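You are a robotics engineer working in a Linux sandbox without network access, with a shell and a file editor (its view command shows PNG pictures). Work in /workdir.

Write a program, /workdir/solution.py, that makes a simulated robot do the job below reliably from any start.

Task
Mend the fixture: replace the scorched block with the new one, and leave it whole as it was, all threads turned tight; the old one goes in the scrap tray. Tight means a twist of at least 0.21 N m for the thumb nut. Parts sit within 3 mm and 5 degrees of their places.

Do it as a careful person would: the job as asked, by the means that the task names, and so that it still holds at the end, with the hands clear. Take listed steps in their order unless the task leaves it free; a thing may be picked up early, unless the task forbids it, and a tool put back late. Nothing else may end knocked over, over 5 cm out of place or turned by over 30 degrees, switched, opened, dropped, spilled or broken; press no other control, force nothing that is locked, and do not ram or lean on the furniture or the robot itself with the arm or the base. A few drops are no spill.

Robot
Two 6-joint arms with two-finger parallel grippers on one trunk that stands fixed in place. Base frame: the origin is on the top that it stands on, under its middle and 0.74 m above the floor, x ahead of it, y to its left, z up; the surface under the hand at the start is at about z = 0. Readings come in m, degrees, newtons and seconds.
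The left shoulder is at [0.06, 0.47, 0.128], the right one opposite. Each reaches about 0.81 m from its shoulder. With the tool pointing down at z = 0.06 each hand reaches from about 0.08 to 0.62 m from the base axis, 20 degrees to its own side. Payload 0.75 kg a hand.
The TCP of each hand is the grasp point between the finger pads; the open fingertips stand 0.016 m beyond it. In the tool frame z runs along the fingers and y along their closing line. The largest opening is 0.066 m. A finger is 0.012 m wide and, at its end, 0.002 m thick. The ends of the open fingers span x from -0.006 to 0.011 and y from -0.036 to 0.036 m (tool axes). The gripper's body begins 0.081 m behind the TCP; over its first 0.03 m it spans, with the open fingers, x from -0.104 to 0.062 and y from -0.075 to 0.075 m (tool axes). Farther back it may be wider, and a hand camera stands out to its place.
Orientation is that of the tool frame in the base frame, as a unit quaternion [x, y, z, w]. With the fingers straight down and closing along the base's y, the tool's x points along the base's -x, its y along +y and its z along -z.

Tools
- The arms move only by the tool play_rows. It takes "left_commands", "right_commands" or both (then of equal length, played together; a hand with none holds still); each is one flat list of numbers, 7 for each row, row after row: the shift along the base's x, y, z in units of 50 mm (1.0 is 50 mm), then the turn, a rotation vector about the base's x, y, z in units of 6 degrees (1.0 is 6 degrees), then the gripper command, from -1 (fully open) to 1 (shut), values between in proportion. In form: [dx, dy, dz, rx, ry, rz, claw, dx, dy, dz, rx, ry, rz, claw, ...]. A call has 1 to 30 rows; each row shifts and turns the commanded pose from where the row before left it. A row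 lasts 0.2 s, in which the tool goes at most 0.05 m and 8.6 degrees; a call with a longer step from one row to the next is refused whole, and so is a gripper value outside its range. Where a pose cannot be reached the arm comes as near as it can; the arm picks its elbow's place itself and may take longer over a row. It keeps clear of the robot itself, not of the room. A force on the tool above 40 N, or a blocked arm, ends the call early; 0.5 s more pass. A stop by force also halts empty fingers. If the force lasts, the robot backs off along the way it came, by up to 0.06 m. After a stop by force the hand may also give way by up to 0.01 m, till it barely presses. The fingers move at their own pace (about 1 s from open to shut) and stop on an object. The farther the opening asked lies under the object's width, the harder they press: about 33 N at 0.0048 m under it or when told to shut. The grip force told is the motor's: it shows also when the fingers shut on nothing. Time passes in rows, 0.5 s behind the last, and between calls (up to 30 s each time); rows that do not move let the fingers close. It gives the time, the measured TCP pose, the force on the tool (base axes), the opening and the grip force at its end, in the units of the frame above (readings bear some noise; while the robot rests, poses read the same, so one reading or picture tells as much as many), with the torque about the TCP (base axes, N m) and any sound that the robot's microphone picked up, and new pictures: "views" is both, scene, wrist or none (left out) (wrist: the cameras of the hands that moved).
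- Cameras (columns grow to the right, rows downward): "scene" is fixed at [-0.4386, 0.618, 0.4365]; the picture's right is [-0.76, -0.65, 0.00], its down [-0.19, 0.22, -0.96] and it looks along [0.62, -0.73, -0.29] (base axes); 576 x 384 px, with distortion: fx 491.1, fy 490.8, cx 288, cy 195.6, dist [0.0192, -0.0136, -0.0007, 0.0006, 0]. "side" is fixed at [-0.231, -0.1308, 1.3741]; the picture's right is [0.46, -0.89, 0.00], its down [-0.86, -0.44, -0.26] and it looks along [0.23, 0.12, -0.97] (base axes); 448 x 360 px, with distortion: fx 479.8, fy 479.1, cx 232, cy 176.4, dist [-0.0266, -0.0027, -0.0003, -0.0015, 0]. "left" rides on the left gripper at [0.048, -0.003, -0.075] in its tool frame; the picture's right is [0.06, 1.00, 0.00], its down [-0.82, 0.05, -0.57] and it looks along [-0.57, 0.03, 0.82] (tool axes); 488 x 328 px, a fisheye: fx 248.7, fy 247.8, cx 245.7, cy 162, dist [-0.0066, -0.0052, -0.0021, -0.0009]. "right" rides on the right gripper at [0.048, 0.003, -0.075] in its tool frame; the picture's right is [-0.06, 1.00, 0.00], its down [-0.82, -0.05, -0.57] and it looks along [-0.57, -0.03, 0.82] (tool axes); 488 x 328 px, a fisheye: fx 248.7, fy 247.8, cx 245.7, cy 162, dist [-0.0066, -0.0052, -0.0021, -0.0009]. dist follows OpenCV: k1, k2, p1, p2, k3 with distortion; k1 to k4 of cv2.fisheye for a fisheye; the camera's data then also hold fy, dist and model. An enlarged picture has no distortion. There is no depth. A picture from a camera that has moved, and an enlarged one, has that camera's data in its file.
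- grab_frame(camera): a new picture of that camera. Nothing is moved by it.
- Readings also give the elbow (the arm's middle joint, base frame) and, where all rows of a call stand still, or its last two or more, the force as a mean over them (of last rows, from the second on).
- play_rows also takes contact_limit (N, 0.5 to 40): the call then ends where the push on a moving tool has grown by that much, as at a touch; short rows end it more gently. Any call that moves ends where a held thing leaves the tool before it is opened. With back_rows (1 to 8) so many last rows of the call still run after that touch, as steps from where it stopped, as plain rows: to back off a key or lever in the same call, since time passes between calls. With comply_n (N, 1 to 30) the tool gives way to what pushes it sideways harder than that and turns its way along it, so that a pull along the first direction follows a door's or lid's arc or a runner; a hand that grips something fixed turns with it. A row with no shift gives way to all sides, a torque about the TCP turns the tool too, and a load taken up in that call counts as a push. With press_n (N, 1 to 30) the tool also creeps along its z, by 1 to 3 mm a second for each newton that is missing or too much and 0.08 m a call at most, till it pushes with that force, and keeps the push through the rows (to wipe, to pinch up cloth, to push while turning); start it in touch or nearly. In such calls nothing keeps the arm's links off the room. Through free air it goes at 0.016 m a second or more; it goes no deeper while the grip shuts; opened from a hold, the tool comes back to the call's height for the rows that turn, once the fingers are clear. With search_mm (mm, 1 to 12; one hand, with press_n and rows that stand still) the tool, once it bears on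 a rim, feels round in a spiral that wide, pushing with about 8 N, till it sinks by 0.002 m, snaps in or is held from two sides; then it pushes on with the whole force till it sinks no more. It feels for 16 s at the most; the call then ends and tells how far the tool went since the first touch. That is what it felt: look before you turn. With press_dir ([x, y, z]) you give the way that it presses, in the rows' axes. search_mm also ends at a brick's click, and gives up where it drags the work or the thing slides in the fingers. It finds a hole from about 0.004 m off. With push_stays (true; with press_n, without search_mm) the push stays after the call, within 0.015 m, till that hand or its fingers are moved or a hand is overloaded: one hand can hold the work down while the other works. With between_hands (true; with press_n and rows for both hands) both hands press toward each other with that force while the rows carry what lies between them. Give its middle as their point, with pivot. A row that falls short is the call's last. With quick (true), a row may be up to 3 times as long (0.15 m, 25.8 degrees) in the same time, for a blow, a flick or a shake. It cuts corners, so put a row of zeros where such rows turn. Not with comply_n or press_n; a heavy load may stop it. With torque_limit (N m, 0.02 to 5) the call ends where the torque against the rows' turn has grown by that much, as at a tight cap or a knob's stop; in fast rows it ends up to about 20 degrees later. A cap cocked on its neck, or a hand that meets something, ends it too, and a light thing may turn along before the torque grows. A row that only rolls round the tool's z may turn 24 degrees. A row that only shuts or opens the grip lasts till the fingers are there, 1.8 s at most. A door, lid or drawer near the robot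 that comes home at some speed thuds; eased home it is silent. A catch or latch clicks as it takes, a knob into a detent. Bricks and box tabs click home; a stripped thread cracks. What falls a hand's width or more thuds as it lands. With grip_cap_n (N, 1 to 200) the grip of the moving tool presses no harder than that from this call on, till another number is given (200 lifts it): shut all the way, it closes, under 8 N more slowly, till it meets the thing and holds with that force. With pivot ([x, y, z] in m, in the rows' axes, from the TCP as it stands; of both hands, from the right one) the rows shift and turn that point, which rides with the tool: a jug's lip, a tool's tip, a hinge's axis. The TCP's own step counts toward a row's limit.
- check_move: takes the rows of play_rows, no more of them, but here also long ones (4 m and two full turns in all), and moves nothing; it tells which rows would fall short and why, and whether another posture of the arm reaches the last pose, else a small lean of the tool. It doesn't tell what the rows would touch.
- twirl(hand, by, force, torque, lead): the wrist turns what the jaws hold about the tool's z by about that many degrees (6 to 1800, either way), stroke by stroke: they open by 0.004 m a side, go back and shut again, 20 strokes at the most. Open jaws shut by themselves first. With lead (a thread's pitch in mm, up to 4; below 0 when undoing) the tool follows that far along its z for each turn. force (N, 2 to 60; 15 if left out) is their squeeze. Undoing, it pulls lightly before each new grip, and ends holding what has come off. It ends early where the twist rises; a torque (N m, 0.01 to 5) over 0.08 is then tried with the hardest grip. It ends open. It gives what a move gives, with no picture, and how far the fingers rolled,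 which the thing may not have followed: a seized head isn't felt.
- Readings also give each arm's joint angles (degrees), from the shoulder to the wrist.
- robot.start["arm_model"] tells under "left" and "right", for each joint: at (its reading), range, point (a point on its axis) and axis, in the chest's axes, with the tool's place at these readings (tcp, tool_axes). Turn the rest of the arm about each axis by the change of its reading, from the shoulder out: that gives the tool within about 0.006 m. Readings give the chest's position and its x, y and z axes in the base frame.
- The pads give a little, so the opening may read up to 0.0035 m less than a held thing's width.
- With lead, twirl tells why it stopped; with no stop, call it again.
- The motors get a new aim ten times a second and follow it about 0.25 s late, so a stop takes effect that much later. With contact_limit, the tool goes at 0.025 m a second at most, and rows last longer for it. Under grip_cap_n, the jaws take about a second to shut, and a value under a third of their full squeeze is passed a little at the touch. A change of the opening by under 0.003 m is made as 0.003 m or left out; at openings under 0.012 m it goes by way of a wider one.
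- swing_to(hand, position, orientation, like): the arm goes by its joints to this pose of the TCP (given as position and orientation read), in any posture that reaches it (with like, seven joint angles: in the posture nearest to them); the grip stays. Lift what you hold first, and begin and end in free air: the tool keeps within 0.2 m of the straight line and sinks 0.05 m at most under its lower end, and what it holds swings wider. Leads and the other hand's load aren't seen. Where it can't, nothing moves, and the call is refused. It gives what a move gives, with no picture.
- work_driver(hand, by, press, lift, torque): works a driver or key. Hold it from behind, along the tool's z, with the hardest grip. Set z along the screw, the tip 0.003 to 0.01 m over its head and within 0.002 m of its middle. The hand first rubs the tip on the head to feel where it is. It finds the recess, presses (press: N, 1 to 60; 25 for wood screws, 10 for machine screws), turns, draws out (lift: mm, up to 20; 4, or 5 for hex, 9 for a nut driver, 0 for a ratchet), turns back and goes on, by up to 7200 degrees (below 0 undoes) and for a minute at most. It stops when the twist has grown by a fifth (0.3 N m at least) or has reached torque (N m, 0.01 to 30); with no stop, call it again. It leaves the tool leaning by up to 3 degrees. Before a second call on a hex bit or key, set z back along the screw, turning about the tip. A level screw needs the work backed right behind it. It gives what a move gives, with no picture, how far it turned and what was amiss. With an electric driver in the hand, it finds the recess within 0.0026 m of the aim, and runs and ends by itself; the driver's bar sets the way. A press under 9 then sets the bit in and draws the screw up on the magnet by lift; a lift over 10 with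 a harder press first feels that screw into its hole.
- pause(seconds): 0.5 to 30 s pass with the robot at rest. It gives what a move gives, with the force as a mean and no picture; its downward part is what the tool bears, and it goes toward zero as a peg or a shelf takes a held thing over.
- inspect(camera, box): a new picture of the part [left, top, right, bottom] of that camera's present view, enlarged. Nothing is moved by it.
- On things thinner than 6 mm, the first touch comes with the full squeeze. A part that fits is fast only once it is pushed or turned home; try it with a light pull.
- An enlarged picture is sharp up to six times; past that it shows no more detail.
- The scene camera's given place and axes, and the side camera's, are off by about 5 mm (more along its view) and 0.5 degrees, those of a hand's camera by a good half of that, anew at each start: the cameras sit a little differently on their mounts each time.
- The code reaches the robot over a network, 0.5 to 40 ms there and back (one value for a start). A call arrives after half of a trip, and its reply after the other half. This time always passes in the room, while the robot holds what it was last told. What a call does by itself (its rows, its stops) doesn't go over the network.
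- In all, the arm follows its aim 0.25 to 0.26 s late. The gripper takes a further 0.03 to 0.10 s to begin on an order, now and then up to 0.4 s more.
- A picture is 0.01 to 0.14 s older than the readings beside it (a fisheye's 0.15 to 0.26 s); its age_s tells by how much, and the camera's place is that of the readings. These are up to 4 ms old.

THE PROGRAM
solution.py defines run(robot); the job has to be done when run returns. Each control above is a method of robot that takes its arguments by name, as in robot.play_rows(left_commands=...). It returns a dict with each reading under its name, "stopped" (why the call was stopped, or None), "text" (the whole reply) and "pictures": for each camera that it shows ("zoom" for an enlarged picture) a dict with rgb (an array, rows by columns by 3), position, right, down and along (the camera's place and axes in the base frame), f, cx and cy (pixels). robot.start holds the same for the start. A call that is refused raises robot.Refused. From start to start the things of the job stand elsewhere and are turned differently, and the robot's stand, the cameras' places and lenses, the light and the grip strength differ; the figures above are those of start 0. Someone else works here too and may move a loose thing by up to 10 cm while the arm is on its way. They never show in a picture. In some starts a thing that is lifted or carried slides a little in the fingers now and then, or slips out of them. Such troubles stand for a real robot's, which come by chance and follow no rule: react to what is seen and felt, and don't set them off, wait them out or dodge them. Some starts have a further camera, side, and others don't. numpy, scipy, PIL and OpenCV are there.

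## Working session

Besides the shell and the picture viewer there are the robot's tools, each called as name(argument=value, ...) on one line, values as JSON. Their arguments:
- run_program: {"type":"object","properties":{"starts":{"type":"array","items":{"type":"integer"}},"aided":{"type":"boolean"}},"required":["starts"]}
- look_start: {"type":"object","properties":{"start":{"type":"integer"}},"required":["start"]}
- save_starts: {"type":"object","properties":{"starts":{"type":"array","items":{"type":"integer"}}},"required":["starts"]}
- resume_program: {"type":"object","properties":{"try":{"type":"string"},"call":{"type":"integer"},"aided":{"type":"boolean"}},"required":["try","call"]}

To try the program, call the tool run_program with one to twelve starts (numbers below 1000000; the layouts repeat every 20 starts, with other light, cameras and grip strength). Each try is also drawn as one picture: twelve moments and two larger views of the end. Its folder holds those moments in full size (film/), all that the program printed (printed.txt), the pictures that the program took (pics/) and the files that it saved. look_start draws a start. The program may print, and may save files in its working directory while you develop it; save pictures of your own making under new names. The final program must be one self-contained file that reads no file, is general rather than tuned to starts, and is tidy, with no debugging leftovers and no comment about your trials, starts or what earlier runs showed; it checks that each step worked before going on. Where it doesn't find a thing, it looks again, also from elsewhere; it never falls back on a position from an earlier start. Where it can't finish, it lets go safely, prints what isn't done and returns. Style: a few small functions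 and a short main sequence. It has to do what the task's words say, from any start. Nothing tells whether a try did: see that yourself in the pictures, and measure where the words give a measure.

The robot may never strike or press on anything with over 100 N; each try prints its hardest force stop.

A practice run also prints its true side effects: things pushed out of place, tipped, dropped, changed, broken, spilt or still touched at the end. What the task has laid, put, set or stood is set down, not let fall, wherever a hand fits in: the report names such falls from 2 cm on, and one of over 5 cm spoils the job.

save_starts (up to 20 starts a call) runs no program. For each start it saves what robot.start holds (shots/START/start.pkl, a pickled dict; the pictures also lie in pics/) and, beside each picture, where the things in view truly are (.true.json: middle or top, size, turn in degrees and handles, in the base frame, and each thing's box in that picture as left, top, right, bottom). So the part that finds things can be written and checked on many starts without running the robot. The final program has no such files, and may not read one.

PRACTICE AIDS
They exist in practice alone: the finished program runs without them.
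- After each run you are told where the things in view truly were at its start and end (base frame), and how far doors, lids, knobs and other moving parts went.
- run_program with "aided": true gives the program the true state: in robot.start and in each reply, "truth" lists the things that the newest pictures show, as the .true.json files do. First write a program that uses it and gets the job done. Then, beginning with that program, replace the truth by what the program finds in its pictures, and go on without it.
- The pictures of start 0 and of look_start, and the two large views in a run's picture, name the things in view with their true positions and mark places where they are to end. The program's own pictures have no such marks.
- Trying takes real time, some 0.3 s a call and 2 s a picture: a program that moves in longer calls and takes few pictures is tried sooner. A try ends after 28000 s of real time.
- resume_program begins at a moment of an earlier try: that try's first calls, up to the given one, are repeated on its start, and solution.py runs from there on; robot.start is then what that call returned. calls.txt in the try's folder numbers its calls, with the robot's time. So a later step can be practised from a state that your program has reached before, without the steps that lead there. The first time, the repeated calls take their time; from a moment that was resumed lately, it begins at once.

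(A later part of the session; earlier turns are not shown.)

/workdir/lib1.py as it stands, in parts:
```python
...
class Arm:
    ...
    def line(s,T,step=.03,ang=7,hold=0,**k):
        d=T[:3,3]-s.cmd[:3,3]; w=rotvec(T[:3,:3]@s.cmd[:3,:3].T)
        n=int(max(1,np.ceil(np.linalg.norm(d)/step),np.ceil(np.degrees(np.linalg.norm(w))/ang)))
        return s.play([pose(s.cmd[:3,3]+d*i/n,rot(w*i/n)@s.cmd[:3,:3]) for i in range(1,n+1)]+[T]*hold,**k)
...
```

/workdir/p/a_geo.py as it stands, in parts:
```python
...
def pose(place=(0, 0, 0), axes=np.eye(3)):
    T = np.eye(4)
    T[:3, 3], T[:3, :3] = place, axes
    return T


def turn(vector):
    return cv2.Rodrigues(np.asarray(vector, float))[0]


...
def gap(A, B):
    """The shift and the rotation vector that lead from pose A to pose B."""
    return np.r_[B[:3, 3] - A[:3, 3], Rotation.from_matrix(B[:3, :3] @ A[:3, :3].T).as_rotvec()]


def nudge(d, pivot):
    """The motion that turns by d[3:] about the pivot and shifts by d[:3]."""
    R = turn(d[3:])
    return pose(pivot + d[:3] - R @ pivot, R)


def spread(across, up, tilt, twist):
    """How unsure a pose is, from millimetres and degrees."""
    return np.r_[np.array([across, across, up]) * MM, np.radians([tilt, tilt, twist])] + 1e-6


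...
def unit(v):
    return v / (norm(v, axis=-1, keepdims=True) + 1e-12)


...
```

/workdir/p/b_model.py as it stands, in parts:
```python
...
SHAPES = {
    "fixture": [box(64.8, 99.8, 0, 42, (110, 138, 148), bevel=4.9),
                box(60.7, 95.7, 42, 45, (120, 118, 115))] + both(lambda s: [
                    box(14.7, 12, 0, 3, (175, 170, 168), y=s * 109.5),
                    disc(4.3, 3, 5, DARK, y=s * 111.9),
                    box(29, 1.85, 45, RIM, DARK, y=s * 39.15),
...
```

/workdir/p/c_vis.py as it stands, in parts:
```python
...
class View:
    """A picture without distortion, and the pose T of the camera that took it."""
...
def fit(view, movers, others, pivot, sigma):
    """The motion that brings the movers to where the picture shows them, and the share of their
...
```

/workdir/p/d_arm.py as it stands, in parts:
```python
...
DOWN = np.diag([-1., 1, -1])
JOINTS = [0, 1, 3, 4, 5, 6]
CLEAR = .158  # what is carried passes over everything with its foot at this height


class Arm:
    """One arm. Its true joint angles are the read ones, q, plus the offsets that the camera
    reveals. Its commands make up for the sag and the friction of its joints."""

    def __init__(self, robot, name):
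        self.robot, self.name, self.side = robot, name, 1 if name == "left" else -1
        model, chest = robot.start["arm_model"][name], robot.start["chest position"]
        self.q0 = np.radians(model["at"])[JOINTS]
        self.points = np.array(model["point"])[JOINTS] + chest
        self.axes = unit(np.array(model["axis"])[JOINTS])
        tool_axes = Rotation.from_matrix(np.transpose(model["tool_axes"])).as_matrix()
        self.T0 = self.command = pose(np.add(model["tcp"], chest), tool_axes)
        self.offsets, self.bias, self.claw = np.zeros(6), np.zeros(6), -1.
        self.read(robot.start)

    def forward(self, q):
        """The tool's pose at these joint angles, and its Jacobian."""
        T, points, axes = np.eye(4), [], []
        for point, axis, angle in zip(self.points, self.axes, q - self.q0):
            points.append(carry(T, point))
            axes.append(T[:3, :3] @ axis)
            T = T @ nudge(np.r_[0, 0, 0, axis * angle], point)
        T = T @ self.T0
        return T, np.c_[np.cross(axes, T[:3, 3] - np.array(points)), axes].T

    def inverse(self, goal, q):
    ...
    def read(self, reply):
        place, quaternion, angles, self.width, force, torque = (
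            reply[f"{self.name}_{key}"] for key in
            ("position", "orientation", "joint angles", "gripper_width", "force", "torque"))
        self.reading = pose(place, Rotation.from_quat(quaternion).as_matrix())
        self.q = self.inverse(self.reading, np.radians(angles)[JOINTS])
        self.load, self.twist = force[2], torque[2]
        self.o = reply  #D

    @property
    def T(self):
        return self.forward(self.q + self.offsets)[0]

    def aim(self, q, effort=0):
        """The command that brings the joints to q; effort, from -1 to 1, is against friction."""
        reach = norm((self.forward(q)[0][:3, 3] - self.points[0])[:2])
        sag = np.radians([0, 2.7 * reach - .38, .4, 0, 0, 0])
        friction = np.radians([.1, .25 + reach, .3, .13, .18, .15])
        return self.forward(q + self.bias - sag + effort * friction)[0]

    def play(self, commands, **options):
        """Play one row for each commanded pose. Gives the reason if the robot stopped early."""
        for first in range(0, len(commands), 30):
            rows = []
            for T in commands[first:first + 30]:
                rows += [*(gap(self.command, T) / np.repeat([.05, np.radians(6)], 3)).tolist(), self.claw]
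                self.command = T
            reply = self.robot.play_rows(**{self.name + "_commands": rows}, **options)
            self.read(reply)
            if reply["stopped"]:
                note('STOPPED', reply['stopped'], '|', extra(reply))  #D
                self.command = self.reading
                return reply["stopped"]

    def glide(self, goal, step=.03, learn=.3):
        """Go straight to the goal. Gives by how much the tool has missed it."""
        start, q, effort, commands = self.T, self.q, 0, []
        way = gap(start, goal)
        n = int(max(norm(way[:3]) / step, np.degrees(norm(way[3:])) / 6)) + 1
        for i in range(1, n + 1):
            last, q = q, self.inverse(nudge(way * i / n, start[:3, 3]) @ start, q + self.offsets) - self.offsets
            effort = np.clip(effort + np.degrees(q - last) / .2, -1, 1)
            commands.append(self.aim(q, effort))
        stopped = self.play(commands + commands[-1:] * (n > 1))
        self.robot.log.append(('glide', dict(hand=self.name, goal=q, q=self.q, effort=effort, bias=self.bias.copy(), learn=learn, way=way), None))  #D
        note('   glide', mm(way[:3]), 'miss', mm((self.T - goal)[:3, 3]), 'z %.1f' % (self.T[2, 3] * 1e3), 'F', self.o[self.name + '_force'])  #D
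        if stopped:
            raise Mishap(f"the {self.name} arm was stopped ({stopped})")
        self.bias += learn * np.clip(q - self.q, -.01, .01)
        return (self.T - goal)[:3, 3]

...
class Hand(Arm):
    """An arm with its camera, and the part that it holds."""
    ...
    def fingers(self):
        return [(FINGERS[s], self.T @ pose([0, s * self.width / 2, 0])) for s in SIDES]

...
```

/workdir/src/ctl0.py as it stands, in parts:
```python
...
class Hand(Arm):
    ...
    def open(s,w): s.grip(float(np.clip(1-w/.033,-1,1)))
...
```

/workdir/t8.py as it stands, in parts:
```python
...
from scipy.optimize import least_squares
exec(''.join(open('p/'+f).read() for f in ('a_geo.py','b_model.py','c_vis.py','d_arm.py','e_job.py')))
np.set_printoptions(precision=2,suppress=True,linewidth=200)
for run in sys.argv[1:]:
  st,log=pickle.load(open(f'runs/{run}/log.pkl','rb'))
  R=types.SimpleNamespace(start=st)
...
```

View /workdir/tmp/m.png

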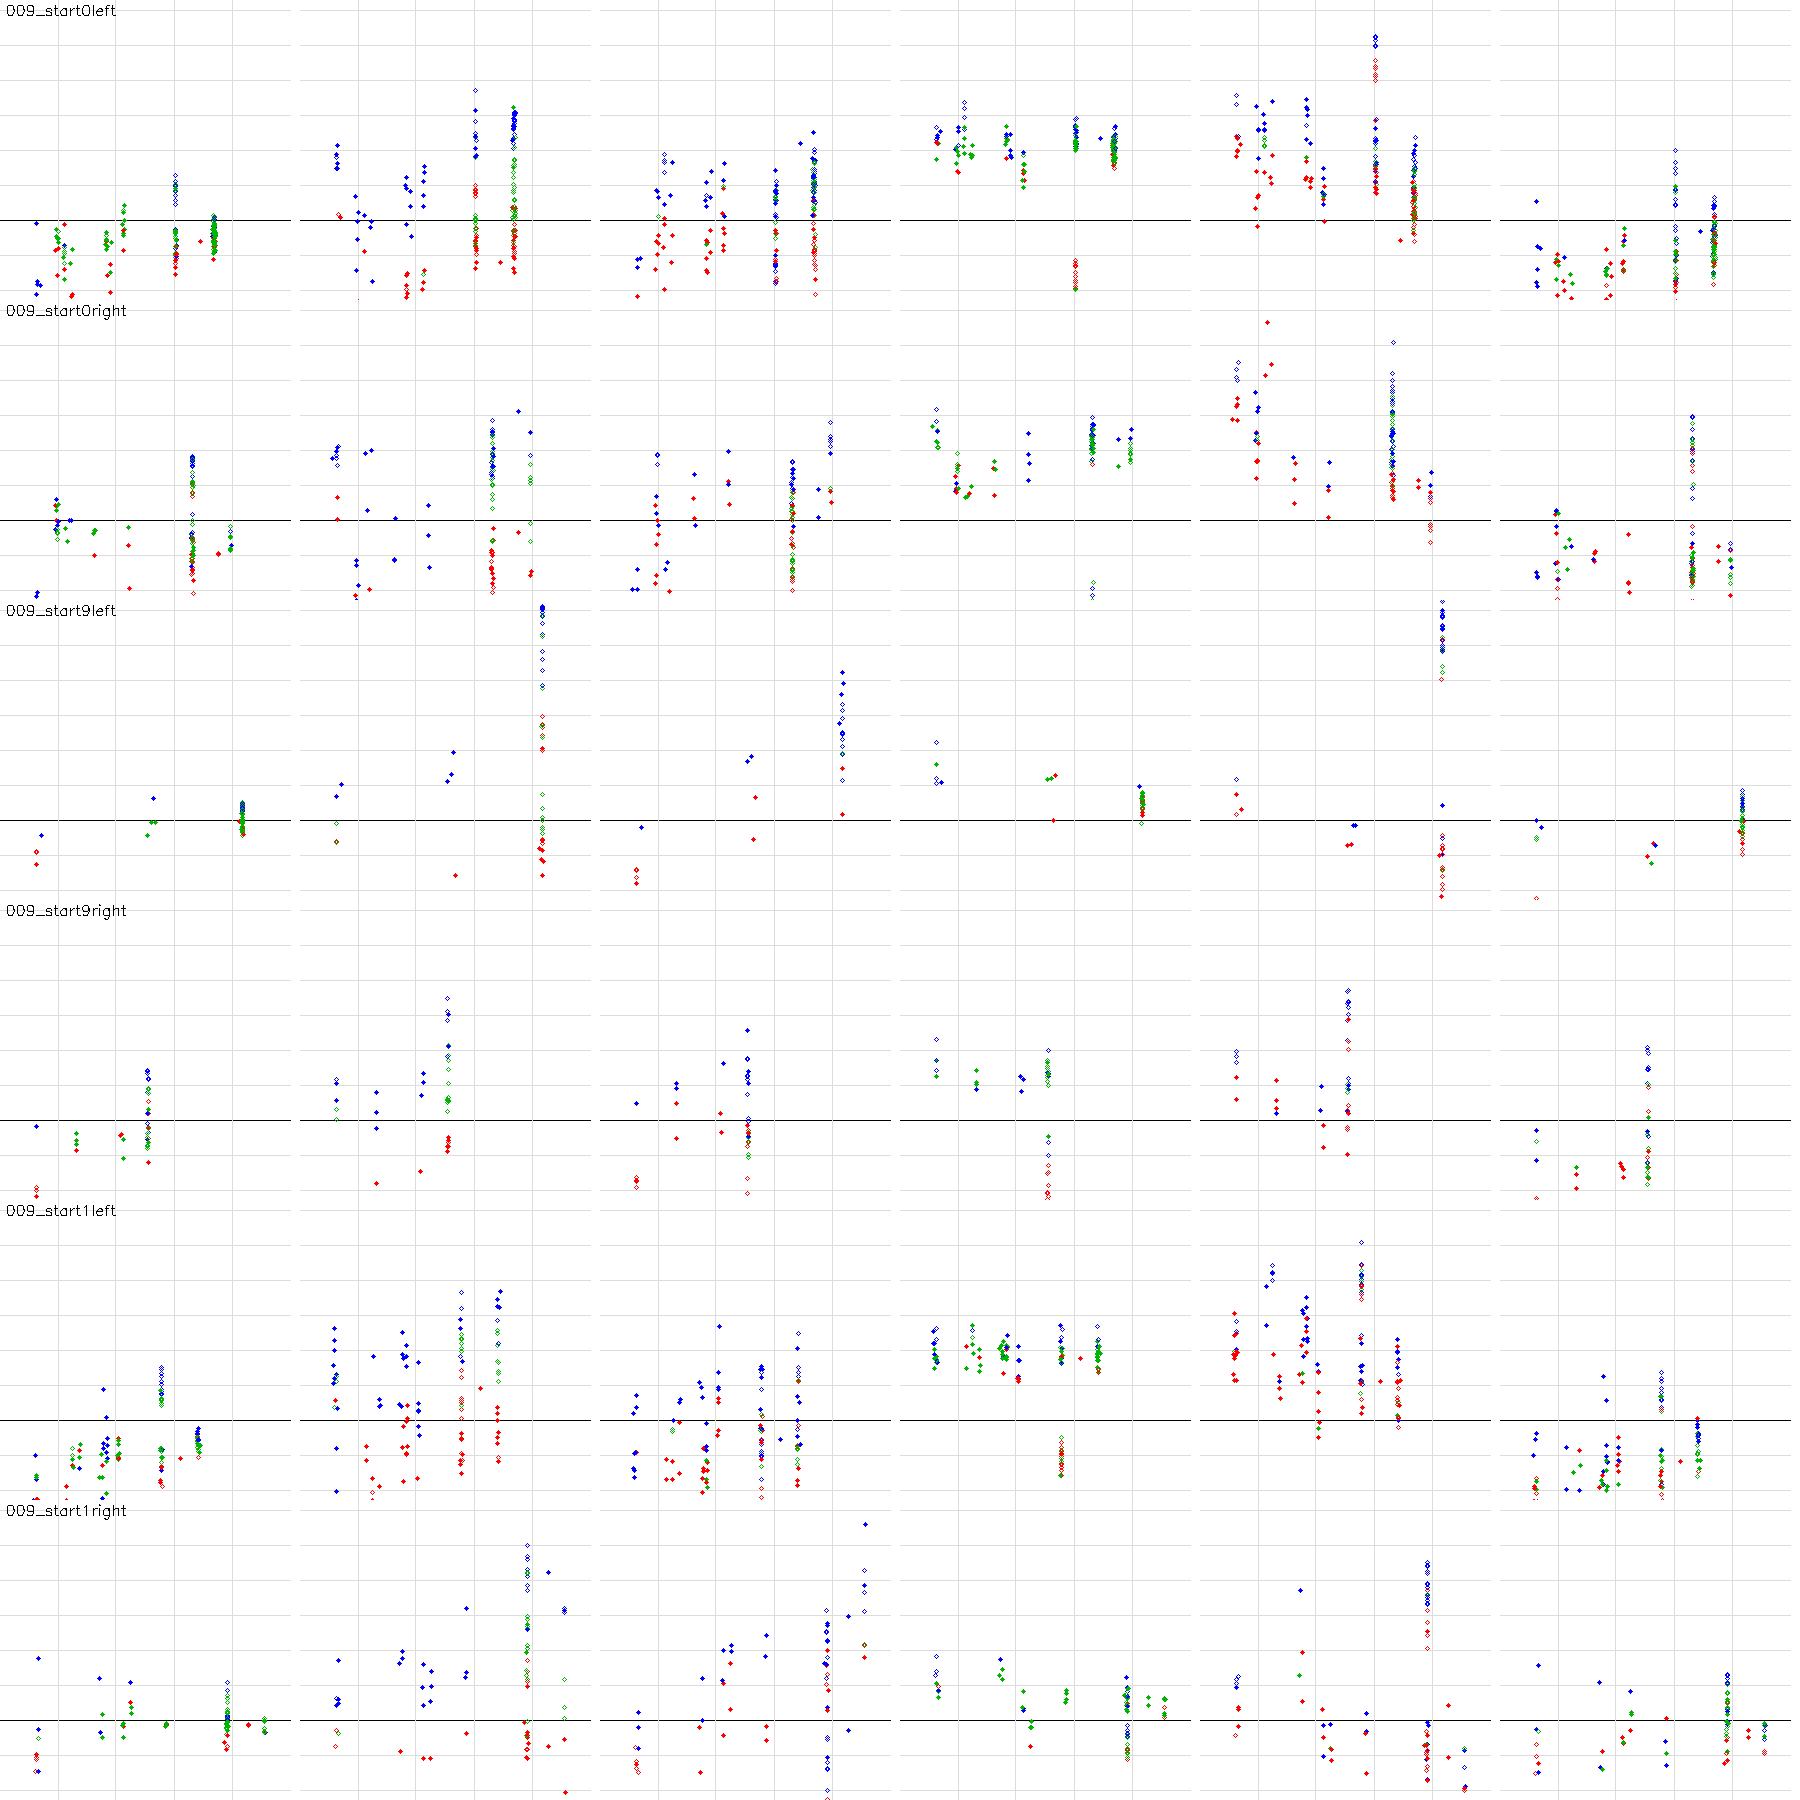

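```bash
cd /workdir && cat > t9.py <<'E'
import pickle,numpy as np,sys,types
from scipy.optimize import least_squares
exec(''.join(open('p/'+f).read() for f in ('a_geo.py','b_model.py','c_vis.py','d_arm.py','e_job.py')))
np.set_printoptions(precision=2,suppress=True,linewidth=200)
ims=[]
for run in sys.argv[1:]:
  st,log=pickle.load(open(f'runs/{run}/log.pkl','rb'))
  R=types.SimpleNamespace(start=st)
  for name in ('left','right'):
    h=Hand(R,name,[]); rows=[]; C=h.T0.copy(); D=[]
    g=gap(h.T0,h.reading); print(run,name,'T0',h.T0[:3,3]*1e3,'reading-T0',g[:3]*1e3,np.degrees(g[3:]),'down-T0',np.degrees(gap(h.T0,pose(axes=DOWN))[3:]))
    for n,k,o in log:
        if n=='play_rows':
            r=np.reshape(k.get(name+'_commands',[]),(-1,7)); nr=len(r)
            for a in r: C=nudge(a[:6]*np.repeat([.05,np.radians(6)],3),C[:3,3])@C
        if n=='glide' and k['hand']==name and k['learn']>0: D.append((C,k['q'],k['effort'],nr))
    def errs(x):
        out=[]
        for C,q,e,nr in D:
            C=pose(x[:3])@C@pose(axes=h.T0[:3,:3].T@turn(x[3:6])@h.T0[:3,:3]); T,J=h.forward(q)
            out.append(np.r_[norm((T[:3,3]-h.points[0])[:2]),T[2,3],-np.degrees(solve(J,gap(T,C))),e,nr])
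        return np.array(out)
    def res(x):
        A=errs(x); E=A[:,2:8]+A[:,8:14]*x[6:12]; E[:,1]-=x[12]+x[13]*A[:,0]-x[15]*A[:,0]*A[:,9]; E[:,2]-=x[14]
        return (E/[.15,.4,.5,.15,.3,.2]).ravel()
    x=least_squares(res,np.zeros(16),loss='soft_l1',max_nfev=8).x; print('    start offset',x[:3]*1e3,np.degrees(x[3:6]),x[6:])
    A=errs(x)
    im=np.full((300,1800,3),255,'u1')
    for j in range(6):
        for v in np.arange(-1,3.1,.5): cv2.line(im,(j*300,int(220-v*70)),(j*300+290,int(220-v*70)),(0,0,0) if v==0 else (220,220,220))
        for r in (.2,.3,.4,.5): cv2.line(im,(j*300+int((r-.1)*580),0),(j*300+int((r-.1)*580),300),(220,220,220))
        for a in A:
            e=a[8+j]; cv2.circle(im,(j*300+int((a[0]-.1)*580),int(220-a[2+j]*70)),2,(0,0,255) if e>.9 else (255,0,0) if e<-.9 else (0,180,0),-1 if a[14]>1 else 1)
    cv2.putText(im,run+name,(5,15),0,.5,(0,0,0)); ims.append(im)
cv2.imwrite('tmp/m.png',cv2.resize(np.vstack(ims),None,fx=.8,fy=.8,interpolation=cv2.INTER_AREA))
E
python3 t9.py 009_start0 009_start9 009_start1
```

```text
009_start0 left T0 [260.7 124.5 293.7] reading-T0 [ 0.  -0.2 -0.1] [ 0.04  0.03 -0.08] down-T0 [-0.76 -0.43  0.27]
    start offset [-1.83  0.2   5.09] [-0.95 -0.5  -0.09] [0.01 0.   0.   0.01 0.   0.   0.   0.   0.   0.  ]
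009_start0 right T0 [276.  -83.8 293.5] reading-T0 [-0.2 -0.2  0.1] [ 0.03 -0.06  0.03] down-T0 [ 0.72 -0.4  -0.32]
    start offset [-1.17 -1.02  7.36] [ 1.   -0.65  0.03] [0. 0. 0. 0. 0. 0. 0. 0. 0. 0.]
009_start9 left T0 [397.1 470.7 289.6] reading-T0 [ 0.1 -0.1 -0.1] [-0.05 -0.03  0.01] down-T0 [ 0.07 -0.84  0.01]
    start offset [-0.64 -1.22  3.14] [-0.13 -0.96  0.03] [0.01 0.01 0.   0.01 0.01 0.01 0.01 0.   0.01 0.  ]
009_start9 right T0 [ 315.  -338.9  295.1] reading-T0 [-0.3  0.1 -0.3] [-0.    0.    0.02] down-T0 [ 0.34 -0.57 -0.09]
    start offset [-0.32  0.62  3.4 ] [ 0.4  -0.73  0.08] [0.01 0.   0.   0.   0.   0.   0.   0.   0.   0.  ]
009_start1 left T0 [294.7 195.9 317.8] reading-T0 [0.1 0.1 0. ] [-0.03 -0.04 -0.03] down-T0 [-0.71 -0.5   0.2 ]
    start offset [ 0.46 -0.09  4.31] [-0.79 -0.48  0.19] [0.01 0.   0.   0.   0.   0.   0.   0.   0.   0.  ]
009_start1 right T0 [ 300.6 -470.1  325.1] reading-T0 [ 0.2 -0.2 -0.1] [-0.   -0.01  0.05] down-T0 [ 0.11 -0.69 -0.18]
    start offset [-0.06  1.09  2.1 ] [ 0.07 -0.75 -0.01] [0.05 0.03 0.02 0.04 0.03 0.04 0.05 0.02 0.03 0.01]
```

View /workdir/tmp/m.png

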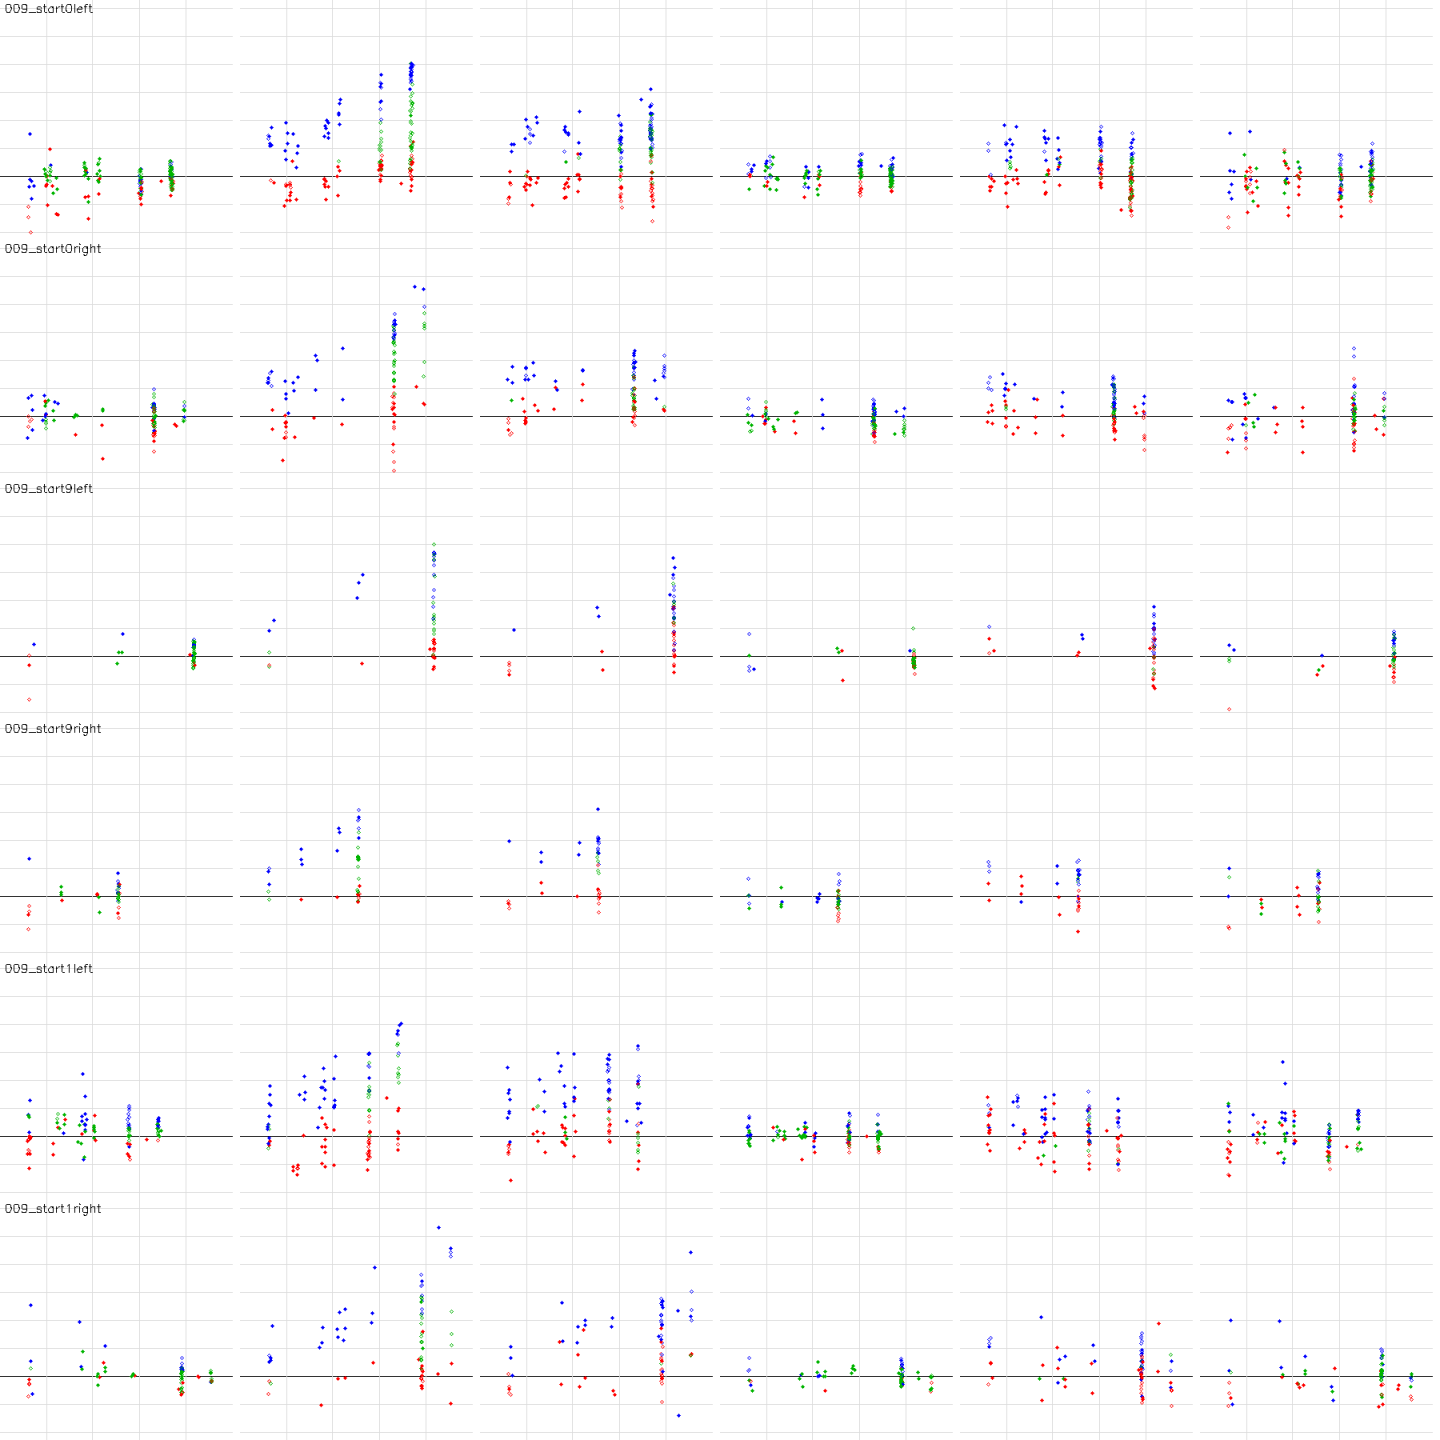

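```bash
cd /workdir && sed -i "s/loss='soft_l1',max_nfev=8)/loss='soft_l1',x_scale=np.r_[[.002]*3,[.005]*3,[.3]*10],max_nfev=30)/" t9.py && sed -i "s/    A=errs(x)\n//" t9.py && python3 - <<'E'
s=open('/workdir/t9.py').read()
s=s.replace("    A=errs(x)\n    im","    A=errs(x); J=h.forward(h.q)[1]; print('    start sag',-np.degrees(solve(J,x[:6])),'reach',norm((h.T0[:3,3]-h.points[0])[:2]).round(3),'q',np.degrees(h.q).round(0),'rms',(res(x).reshape(-1,6)*[.15,.4,.5,.15,.3,.2]).std(0))\n    im")
open('/workdir/t9.py','w').write(s)
E
python3 t9.py 009_start0 009_start9 009_start1 | grep -v T0
```

```text
    start offset [-1.46  0.69  6.48] [-0.9  -0.58 -0.07] [ 0.13 -0.05  0.46  0.17  0.26  0.15 -0.15  2.77  0.34  1.88]
    start sag [-0.16  0.73  0.27  0.05  0.07 -0.07] reach 0.4 q [ 60.  11.  63.   0. 107.  59.] rms [0.19 0.18 0.24 0.12 0.22 0.25]
    start offset [-1.05 -1.36  8.02] [ 0.96 -0.59 -0.  ] [ 0.19  0.03  0.36  0.15  0.25  0.2  -0.3   2.83  0.46  1.8 ]
    start sag [-0.05  0.75  0.47  0.05 -0.08 -0.04] reach 0.442 q [ 61.  21.  48.   0. 112.  60.] rms [0.17 0.28 0.19 0.14 0.2  0.28]
    start offset [-0.73 -0.65  4.44] [-0.09 -0.88  0.03] [ 0.19  0.2   0.47  0.11  0.27  0.23 -0.27  2.6   0.54  1.23]
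    start sag [-0.05  0.56  0.22 -0.1   0.09 -0.11] reach 0.337 q [ -0.  -3.  81.   0. 102.  -0.] rms [0.12 0.27 0.35 0.13 0.27 0.17]
    start offset [-0.71 -0.59  4.2 ] [ 0.35 -0.67  0.08] [ 0.17 -0.12  0.44  0.13  0.25  0.27 -0.26  3.26  0.35  2.22]
    start sag [ 0.04  0.5   0.34 -0.   -0.08  0.12] reach 0.287 q [ 27. -12.  91.  -0. 102.  27.] rms [0.17 0.15 0.18 0.15 0.21 0.2 ]
    start offset [-0.16  0.42  5.41] [-0.72 -0.53  0.13] [ 0.23 -0.05  0.44  0.12  0.16  0.19 -0.41  3.3   0.39  2.03]
    start sag [ 0.06  0.37  0.62 -0.07 -0.1  -0.09] reach 0.361 q [ 49.   4.  68.  -0. 109.  49.] rms [0.19 0.28 0.34 0.12 0.28 0.28]
    start offset [-0.35  0.53  3.31] [ 0.08 -0.71 -0.02] [ 0.17 -0.06  0.42  0.12  0.21  0.17 -0.37  2.8   0.51  1.83]
    start sag [-0.06  0.31  0.41 -0.08 -0.01 -0.11] reach 0.241 q [  0. -19.  91.  -0. 109.  -0.] rms [0.21 0.25 0.4  0.11 0.3  0.26]
```

```bash
cd /workdir && cat > t10.py <<'E'
import pickle,numpy as np,sys
np.set_printoptions(precision=1,suppress=True,linewidth=200)
from scipy.spatial.transform import Rotation
st,log=pickle.load(open('runs/009_start0/log.pkl','rb'))
P=[(n,k,o) for n,k,o in log if n in('play_rows',)]
out=[]
for (n,k,o),(n2,k2,o2) in zip(P,P[1:]):
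    for h in ('left','right'):
        r=np.reshape(k.get(h+'_commands',[]),(-1,7)); r2=np.reshape(k2.get(h+'_commands',[0]*7),(-1,7))
        if len(r) and np.abs(r2[:,:6]).max()<1e-9 and np.abs(r[:,:3]).max()>1e-6:
            nz=np.flatnonzero(np.abs(r[:,:6]).max(1)>1e-9)[-1]
            out.append((len(r)-1-nz,np.linalg.norm(r[nz,:3]*50),r[nz,:3]*50,(np.array(o2[h+'_position'])-o[h+'_position'])*1e3,r2[0,6]-r[0,6]))
for a in sorted(out,key=lambda a:(a[0],-a[1])):
    if a[1]>4: print(a[0],a[2],a[3],round(a[4],1))
E
python3 t10.py | awk 'NR%3==0'; tail -22 runs/009_start9/out.txt | cut -c1-130; grep -m9 stroke runs/009_start0/out.txt; sed -n 20,60p runs/009_start0/out.txt | cut -c1-120
```

```text
0 [1.3 2.3 9.4] [0.6 0.  0.9] -1.9
0 [-1.7 -0.8  9.2] [ 0.1 -0.2  0.1] -1.4
0 [-1.9  2.2  8.2] [-0.7 -0.6  0.2] -1.2
0 [-0.8 -2.2  7.5] [-0.8 -0.1  0.3] -1.2
0 [-0.1 -0.6  7.6] [0.  0.3 0.1] -2.0
0 [0.3 0.2 5.3] [0.6 0.2 0.8] 0.0
0 [-1.3  0.7  4.6] [-0.4  0.2  0.6] 1.3
1 [ 0.2 23.6 19. ] [ 0.  -0.1  0.5] 0.0
1 [22.6 10.9 15.4] [0.2 0.  0.5] 1.0
1 [ 22.8 -12.9  11.1] [0.1 0.1 0.4] 0.2
1 [ 4.3 -6.3  7.2] [-0.1 -0.2  0.4] 0.9
 220   292    glide [0.5 0.9 4.9] miss [-0.6 -0.8 -6.1] z 128.9 F [0.8, -2.8, -2.0]
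 221   292    glide [0.6 0.8 6.1] miss [-0.7 -0.1 -4.1] z 130.9 F [0.4, -3.2, -1.2]
 222   293    glide [0.7 0.1 4.1] miss [-0.1 -0.5 -3.8] z 131.2 F [-0.2, -0.1, -0.2]
 223   294    glide [0.1 0.5 3.8] miss [ 0.6  0.  -2.8] z 132.2 F [-2.0, 7.4, -1.5]
 224   294    glide [-0.6 -0.   2.8] miss [ 0.7  0.  -2.4] z 132.6 F [-1.0, 1.8, 0.7]
 225   296 FAILED the fingers have missed the collar
 226   298 STOPPED stopped in row 4 (left hand): the held thing left the tool; the commanded pose is now the measured one | stoppe
 226   298    glide [ 0.   0.  55.4] miss [ 0.7  0.2 -2.9] z 185.1 F [1.0, -2.9, 2.3]
 226   298 Traceback (most recent call last):
  File "solution.py", line 920, in run
    else: _run(robot)
          ~~~~^^^^^^^
  File "solution.py", line 874, in run
    hand.travel(hand.lookouts[0])
    ~~~~~~~~~~~^^^^^^^^^^^^^^^^^^
  File "solution.py", line 466, in travel
    self.glide(at_height(self.T, min(goal[2, 3], CLEAR + .03)), .02)
    ~~~~~~~~~~^^^^^^^^^^^^^^^^^^^^^^^^^^^^^^^^^^^^^^^^^^^^^^^^^^^^^^
  File "solution.py", line 454, in glide
    raise Mishap(f"the {self.name} arm was stopped ({stopped})")
<run_path>.Mishap: the left arm was stopped (stopped in row 4 (left hand): the held thing left the tool; the commanded pose is now

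  32    38 stroke 1 0.0295 -0.03 [-0.6  0.6 23.7]
  38    49 stroke 2 0.0308 0.0 [-0.3  1.  21.5]
  43    58 stroke 3 0.0295 -0.01 [-0.2  1.2 22.8]
  48    68 stroke 4 0.0304 -0.03 [-0.4  1.2 24.5]
  53    78 stroke 5 0.0302 0.02 [-0.4 -0.1 25.9]
  58    88 stroke 6 0.0295 -0.01 [-0.6  0.8 26.8]
  63    97 stroke 7 0.031 -0.03 [-0.5 -0.1 28.2]
  68   107 stroke 8 0.0293 0.01 [-0.3  1.  31.2]
 113   153 stroke 1 0.0308 -0.02 [-1.1 -1.2 23.5]
  12    16    cand [184. 304.   0.] 30 0.62
  12    16    cand [384. -32.   0.] 30 0.41
  12    16    cand [ 40. -64.   0.] -30 0.31
  12    16  spot new block 1.00 [182.4 304.7  -0. ] 30
  13    18    glide [ 1.7  5.5 -8.3] miss [-0.5 -1.9  7. ] z 307.0 F [1.2, 1.8, 2.9]
  14    18    cand [ 100. -250.    0.] 0 0.60
  14    18    cand [ 100. -320.    0.] 0 0.38
  14    18    cand [ 120. -190.    0.] -90 0.31
  14    18  spot tray 0.84 [  99.9 -250.3   -4.2] -3
  14    18 ===== transfer  left nut park
  15    22    glide [  -2.9 -267.5 -124.7] miss [-3.7  2.1  1.5] z 180.5 F [-0.4, 4.4, -0.9]
  16    22  look left 0.80 [-7.7 -0.2 -6.4] [-0.3 -0.1 -0.4]
  17    23    glide [11.4 -1.9 -2.1] miss [-2.6  1.3  1.4] z 173.4 F [-1.2, 4.8, -2.2]
  18    23  look left 0.80 [-2.4 -1.2  0.2] [-0.2  0.  -0.3]
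  19    24    glide [  5.1  -0.1 -26.6] miss [-1.5  0.5  4.2] z 151.2 F [0.3, -0.8, 1.9]
  20    25    glide [ 1.5 -0.5 -4.2] miss [-1.   0.4  1.7] z 148.7 F [-1.5, 2.3, 0.0]
  21    25  look left 0.79 [ 2.6  0.6 -0.2] [0.2 0.1 0.3]
  22    26    glide [-1.6 -0.9 -1.5] miss [-0.3  0.6  1.3] z 148.3 F [0.0, 1.6, 1.2]
  23    27    glide [ 0.3 -0.6 -1.3] miss [-0.3  0.5  1.2] z 148.2 F [-0.2, -0.3, 0.0]
  26    31    glide [-0.2 -1.4 -4.7] miss [ 0.7 -0.2  4.3] z 151.3 F [1.0, -3.0, 0.4]
  27    32    glide [-0.7  0.2 -4.3] miss [ 0.8 -0.2  4.3] z 151.3 F [0.4, -2.5, 1.7]
  28    32    glide [-0.8  0.2 -4.3] miss [ 1.6 -0.1  4.2] z 151.2 F [0.6, -4.2, 1.2]
  29    33    glide [-1.6  0.1 -4.2] miss [1.6 0.6 2.3] z 149.3 F [1.0, -4.7, 1.5]
  30    34    glide [-1.6 -0.6 -2.3] miss [1.6 0.7 2.2] z 149.2 F [1.6, -4.1, 1.1]
  32    38 stroke 1 0.0295 -0.03 [-0.6  0.6 23.7]
  35    44    glide [-1.4 -5.  -2.9] miss [ 0.3  2.2 -2.4] z 145.7 F [-0.5, 4.2, -0.9]
  36    44    glide [-0.3 -2.2  2.4] miss [ 0.3  0.8 -1.7] z 146.4 F [1.3, -2.9, -0.6]
  38    49 stroke 2 0.0308 0.0 [-0.3  1.  21.5]
  41    54    glide [-1.2 -3.1 -0.2] miss [ 0.5  0.9 -1. ] z 148.2 F [-1.3, 4.0, -1.3]
  43    58 stroke 3 0.0295 -0.01 [-0.2  1.2 22.8]
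  46    64    glide [-1.2 -3.9 -1.6] miss [-0.2  1.1 -0.9] z 149.4 F [-1.7, 4.4, -1.0]
  48    68 stroke 4 0.0304 -0.03 [-0.4  1.2 24.5]
  51    74    glide [-1.5 -3.4 -1.9] miss [ 0.9 -0.1 -0. ] z 151.3 F [-0.9, 4.7, -2.2]
  53    78 stroke 5 0.0302 0.02 [-0.4 -0.1 25.9]
  56    83    glide [-0.7 -2.5 -2.9] miss [ 0.   0.5 -0.1] z 152.3 F [-2.3, 5.4, -1.5]
  58    88 stroke 6 0.0295 -0.01 [-0.6  0.8 26.8]
  61    93    glide [-0.7 -2.9 -2.5] miss [-0.  -0.2  0.1] z 153.6 F [-1.4, 4.9, -1.7]
  63    97 stroke 7 0.031 -0.03 [-0.5 -0.1 28.2]
  66   102    glide [-0.8 -1.3 -3. ] miss [-0.7 -0.3 -0.3] z 154.3 F [-2.0, 5.2, -1.3]
  68   107 stroke 8 0.0293 0.01 [-0.3  1.  31.2]
  69   108    glide [0. 0. 6.] miss [ 0.3  0.1 -0.7] z 162.5 F [0.9, -0.9, -1.2]
```

```bash
cd /workdir && cp -r p p009 && python3 - <<'E'
s=open('p/d_arm.py').read()
a=s.index('class Arm:'); b=s.index('    def forward(self, q):')
s=s[:a]+'''class Arm:
    """One arm. The errors of its six joint readings and of its shoulder's place are learnt from
    the camera by a Kalman filter. Its commands make up for the sag and friction of its joints."""

    def __init__(self, robot, name):
        self.robot, self.name, self.side = robot, name, 1 if name == "left" else -1
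        model, chest = robot.start["arm_model"][name], robot.start["chest position"]
        self.q0 = np.radians(model["at"])[JOINTS]
        self.points = np.array(model["point"])[JOINTS] + chest
        self.axes = unit(np.array(model["axis"])[JOINTS])
        tool_axes = Rotation.from_matrix(np.transpose(model["tool_axes"])).as_matrix()
        self.T0 = pose(np.add(model["tcp"], chest), tool_axes)
        self.errors, self.cov = np.zeros(9), np.diag(np.r_[[.02] * 3, [.04] * 3, .008, .008, .003] ** 2)
        self.bias, self.claw = np.zeros(6), -1.
        self.read(robot.start)
        self.command = self.aim(self.q)

'''+s[b:]
a=s.index('    @property'); b=s.index('    def play(self')
s=s[:a]+'''    @property
    def T(self):
        """Where the tool truly is, as far as is known."""
        return pose(self.errors[6:]) @ self.forward(self.q + self.errors[:6])[0]

    def joints(self, goal, near):
        """The joint readings at which the tool is truly at the goal."""
        return self.inverse(pose(-self.errors[6:]) @ goal, near + self.errors[:6]) - self.errors[:6]

    def doubt(self):
        """How the errors bear on the tool's pose, and the covariance that this gives it."""
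        H = np.c_[self.forward(self.q + self.errors[:6])[1], np.eye(6, 3)]
        return H, H @ self.cov @ H.T

    def learn(self, seen, sigma):
        """Take in that the tool has been seen at this pose."""
        H, cov = self.doubt()
        gain = self.cov @ H.T @ inv(cov + np.diag(sigma ** 2))
        self.errors = self.errors + gain @ gap(self.T, seen)
        self.cov = self.cov - gain @ H @ self.cov + DRIFT

    def aim(self, q, effort=0):
        """The command that brings the joints to q; effort, from -1 to 1, is against friction."""
        reach = norm((self.forward(q)[0][:3, 3] - self.points[0])[:2])
        sag = np.radians([0, 2.9 * reach - .3, .43, 0, 0, 0])
        friction = np.radians([.15, 1.85 * reach, .38, .12, .2, .17])
        return self.forward(q + self.bias - sag + effort * friction)[0]

'''+s[b:]
s=s.replace("last, q = q, self.inverse(nudge(way * i / n, start[:3, 3]) @ start, q + self.offsets) - self.offsets","last, q = q, self.joints(nudge(way * i / n, start[:3, 3]) @ start, q)")
s=s.replace("commands + commands[-1:] * (n > 1)","commands + commands[-1:]").replace("step=.03, learn=.3","step=.03, learn=.2")
s=s.replace("CLEAR = .158","DRIFT = np.diag(np.r_[[1e-4] * 3, [7e-4] * 3, [1.5e-4] * 3] ** 2)\nCLEAR = .158")
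open('p/d_arm.py','w').write(s)
E
cat > t11.py <<'E'
import pickle,numpy as np,sys,types
exec(''.join(open('p/'+f).read() for f in ('a_geo.py','b_model.py','c_vis.py','d_arm.py','e_job.py')))
np.set_printoptions(precision=2,suppress=True,linewidth=200)
SHARP=spread(.4,.5,.15,.15)
for run in sys.argv[1:]:
    st,log=pickle.load(open(f'runs/{run}/log.pkl','rb'))
    R=types.SimpleNamespace(start=st); H={h:Hand(R,h,[]) for h in ('left','right')}; nr={}; first=True
    for n,k,o in log:
        if n=='play_rows':
            for h in H:
                if h+'_commands' in k: nr[h]=len(k[h+'_commands'])//7
        if n=='inspect': pic=dict(o['pictures']['zoom']); pic['rgb']=cv2.imdecode(pic['rgb'],1)[:,:,::-1]
        if n=='check' and first:
            first=False
            for d in k['hands']:
                h=H[d['name']]; h.q=d['q']; h.mount=d['mount']; h.learn(h.forward(d['q']+d['offsets'])[0],spread(4,4,.7,.7))
        if n=='show' and k['parts'] and not first and nr[k['hand']]>1:
            h=H[k['hand']]; h.q=k['q']; h.width=k['width']
            if k['D'] is None:
                if k['T'][2,3]<.125 and not k['held'] and abs(k['T'][1,3])>.16: g=gap(h.T,k['T']); print('      table',k['n'],(k['T'][:3,3]*1e3).round(0),(g[2]*1e3).round(1),np.degrees(g[3:5]))
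                continue
            M=h.T@inv(k['T']); v=View(pic,h.T@h.mount,k['gain'])
            sig=2*np.sqrt(np.diag(h.doubt()[1]))+SHARP
            mov=[(SHAPES[a],T) for a,T,m in k['parts'] if m]; oth=h.fingers()+[(SHAPES[a],M@T) for a,T,m in k['parts'] if not m and T is not None]
            D,match=fit(v,mov,oth,h.T[:3,3],sig); g=gap(h.T,inv(D)@h.T)
            print(k['n'],k['hand'][0],(k['held'] or '')[:6].ljust(6),'%.2f'%match,(g[:3]*1e3).round(1),np.degrees(g[3:]),(sig[:3]*1e3).round(1))
            h.learn(inv(D)@h.T,SHARP)
    for h in H.values(): print(np.degrees(h.errors[:6]),h.errors[6:]*1e3)
E
python3 t11.py 009_start0 | grep -v table
```

```text
16 l        0.80 [-3.9  1.  -3.2] [-0.41 -0.25 -0.56] [13.3  8.4 10.8]
97 r        0.82 [1.8 1.2 2.2] [-0.1   0.03  0.23] [14.   8.4 11.5]
188 r        0.81 [-0.1 -0.3 -0.7] [ 0.22 -0.01 -0.07] [1.3 1.3 1.5]
226 l        0.84 [ 0.2 -0.4  0.2] [0.1  0.1  0.02] [1.3 1.3 1.6]
230 l        0.83 [-0.1 -0.7  0.5] [-0.25  0.02  0.04] [1.2 1.4 1.3]
258 l        0.90 [ 0.3  0.2 -0.4] [ 0.02 -0.09  0.04] [2.  1.7 1.9]
260 l        0.86 [ 0.  -0.6  0.2] [-0.01  0.    0.01] [1.2 1.1 1.4]
262 l        0.76 [-0.1 -0.9  0.3] [ 0.43  0.17 -0.1 ] [1.1 1.1 1.2]
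291 l        0.81 [ 0.5  0.3 -0.6] [-0.1  -0.03  0.13] [1.3 1.1 1.3]
293 l        0.82 [-0.1 -0.1  0.4] [-0.19  0.04 -0.19] [1.1 1.2 1.2]
295 l        0.81 [-0.6  0.3 -0.3] [ 0.02  0.05 -0.01] [1.1 1.2 1.1]
324 r        0.82 [ 0.2 -0.4 -0.3] [-0.04  0.01  0.15] [1.1 1.1 1.3]
326 r        0.79 [1.  0.9 1.2] [ 0.06  0.05 -0.18] [1.1 1.4 1.2]
328 r        0.79 [-0.9  0.9  0.2] [ 0.02 -0.04  0.19] [1.1 1.3 1.2]
356 l        0.89 [ 0.1  0.3 -0.6] [0.05 0.07 0.12] [1.2 1.2 1.2]
358 l        0.77 [-0.4 -0.1 -0.1] [-0.12  0.08  0.11] [1.1 1.1 1.2]
360 l        0.88 [-0.1 -0.2 -0.2] [ 0.02  0.1  -0.07] [1.1 1.1 1.2]
392 r        0.86 [ 0.3  0.1 -0. ] [-0.11 -0.16 -0.02] [1.8 1.8 1.5]
394 r        0.84 [-0.7  0.6  0.9] [0.11 0.01 0.13] [1.3 1.3 1.5]
443 l new bl 0.88 [ 0.4  0.6 -0.3] [ 0.   -0.23  0.03] [1.1 1.3 1.1]
445 l new bl 0.82 [-0.4  0.2  0.5] [-0.11  0.08 -0.12] [1.1 1.1 1.1]
458 l        0.91 [-0.   0.4 -0.4] [-0.17 -0.04 -0.04] [1.1 1.1 1.1]
471 l plate  0.98 [-0.1  0.4  0.3] [ 0.15 -0.13  0.04] [1.1 1.1 1.1]
501 l        0.74 [-0.  -0.1 -0.4] [-0.31  0.28 -0.03] [1.1 1.1 1.1]
518 r sleeve 0.78 [-0.3  0.2 -0.3] [-0.28  0.02  0.03] [1.2 1.1 1.2]
543 r        0.81 [ 0.2  0.5 -0.2] [0.03 0.09 0.21] [1.1 1.1 1.2]
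557 l sleeve 0.78 [ 0.3  0.8 -0.3] [-0.13 -0.1   0.09] [1.2 1.1 1.3]
577 l        0.81 [-0.2 -0.4  0.4] [-0.09 -0.05 -0.  ] [1.1 1.1 1.2]
590 l bridge 0.74 [ 0.7 -0.3 -0.5] [-0.08 -0.12  0.07] [1.1 1.2 1.1]
592 l bridge 0.74 [ 0.4 -0.3  0.3] [0.04 0.   0.05] [1.1 1.1 1.1]
[ 0.85 -0.64 -0.07 -0.77 -1.41 -1.6 ] [-2.2   6.39 -3.68]
[ 0.21 -0.68  0.08 -0.97  2.25 -0.57] [ 4.21  6.16 -3.51]
```

```bash
cd /workdir && python3 t11.py 009_start0 009_start1 | grep  "table\|^\["; tail -8 runs/009_start1/out.txt | cut -c1-150; grep -n "measure plate" runs/009_start1/out.txt | cut -c1-60
```

```text
      table 93 [ 49. 183.  73.] -1.5 [0.04 0.12]
      table 185 [ -46. -167.   72.] 1.1 [0.13 0.07]
      table 222 [ -44. -229.   68.] 1.5 [0.14 0.15]
      table 255 [ 77. 252.  69.] -2.6 [-0.17  0.05]
      table 288 [-51. 180.  89.] -1.3 [ 0.36 -0.18]
      table 320 [168. 212.  80.] -1.5 [0.01 0.03]
      table 352 [ -41. -301.   88.] 4.0 [ 0.03 -0.03]
      table 388 [ 20. 280.  67.] -4.0 [0.05 0.07]
      table 426 [ 103. -256.   93.] 6.6 [-0.26 -0.18]
      table 431 [181. 306. 109.] 0.8 [-0.83  0.14]
      table 433 [179. 304.  53.] 2.5 [-0.69  0.12]
      table 462 [ 19. 277.  99.] -5.5 [-0.15  0.01]
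      table 464 [ 19. 278.  45.] 3.3 [-0.65  0.71]
      table 506 [ -41. -299.  113.] -2.6 [0.71 0.34]
      table 508 [ -42. -297.   58.] 1.6 [0.61 0.09]
      table 548 [170. 211. 113.] -4.0 [-0.35  0.17]
      table 550 [167. 213.  57.] 2.4 [-0.18 -0.21]
      table 581 [-51. 179. 119.] -1.1 [-0.08  0.  ]
      table 583 [-51. 180.  64.] 4.3 [ 0.78 -0.17]
[ 0.85 -0.64 -0.07 -0.77 -1.41 -1.6 ] [-2.2   6.39 -3.68]
[ 0.21 -0.68  0.08 -0.97  2.25 -0.57] [ 4.21  6.16 -3.51]
      table 96 [ 79. 163.  73.] 0.2 [-0.04 -0.11]
      table 180 [  68. -164.   69.] -2.0 [-0.03 -0.06]
      table 239 [ 58. 228.  68.] 0.5 [-0.2   0.05]
      table 266 [-40. 179.  89.] 1.0 [ 0.31 -0.06]
      table 296 [ 68. 304.  82.] 2.1 [-0.17  0.12]
      table 358 [256. 277.  69.] 0.5 [-0.23 -0.  ]
      table 396 [ 209. -243.   84.] -4.3 [-0.2  -0.05]
      table 401 [178. 286. 109.] -0.1 [-0.22  0.09]
      table 403 [177. 273.  55.] -0.2 [-0.01  0.08]
      table 432 [258. 273. 100.] 0.6 [-0.05 -0.1 ]
      table 434 [257. 274.  45.] 0.6 [-0.45 -1.37]
      table 440 [264. 271.  96.] -0.2 [-0.36 -1.43]
      table 446 [262. 269.  98.] -0.2 [-0.37 -1.43]
      table 452 [264. 271.  98.] -0.2 [-0.37 -1.43]
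[-0.4  -0.66 -0.03  2.65 -0.88 -1.12] [ 4.99  1.18 -3.13]
[-1.17 -0.17 -0.72  4.16 -0.11  1.43] [ 3.72 -6.87 -3.33]
 449   538  spot plate 0.61 [264.8 270.7  -0.6] -1
 450   540    glide [  93.1  -81.  -127.4] miss [-1.6 -0.8 -0.6] z 174.4 F [-0.6, 0.8, 1.5]
 451   542    glide [  1.6   0.8 -77.4] miss [-0.7  0.   1.3] z 98.3 F [0.2, 0.2, 2.5]
 452   542  measure plate 0.45 moved [-6.1  1.5 -0.1] [-0.1 -1.  -0.3] at [258.7 272.2  -0.1]
 452   542 FAILED the plate does not stay where it was seen
 453   544    glide [ 0.   0.  89.7] miss [-0.4  0.3 -0.1] z 187.9 F [0.8, 0.5, -1.5]
 454   546    glide [-93.6  79.  112.1] miss [ 4.7 -1.9  1.6] z 301.6 F [0.9, 0.3, -1.7]
 455   547    glide [-1.4  0.4 -4.8] miss [0.3 0.8 3.7] z 303.7 F [0.6, 1.0, 2.1]
318: 342   422  measure plate 0.79 moved [ 0.1 -0.1  1.1] [-
324: 345   427  measure plate 0.69 moved [0.  0.  0.1] [ 0.1
336: 358   437  measure plate 0.51 moved [-0.4  1.2 -0.2] [ 
423: 432   515  measure plate 0.51 moved [-0.7  0.1  0.8] [0
425: 434   516  measure plate 0.46 moved [-1.2  0.8 -0.2] [-
432: 440   525  measure plate 0.45 moved [-6.9  2.6 -1. ] [-
439: 446   534  measure plate 0.46 moved [-5.9  2.  -0.6] [ 
446: 452   542  measure plate 0.45 moved [-6.1  1.5 -0.1] [-
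```

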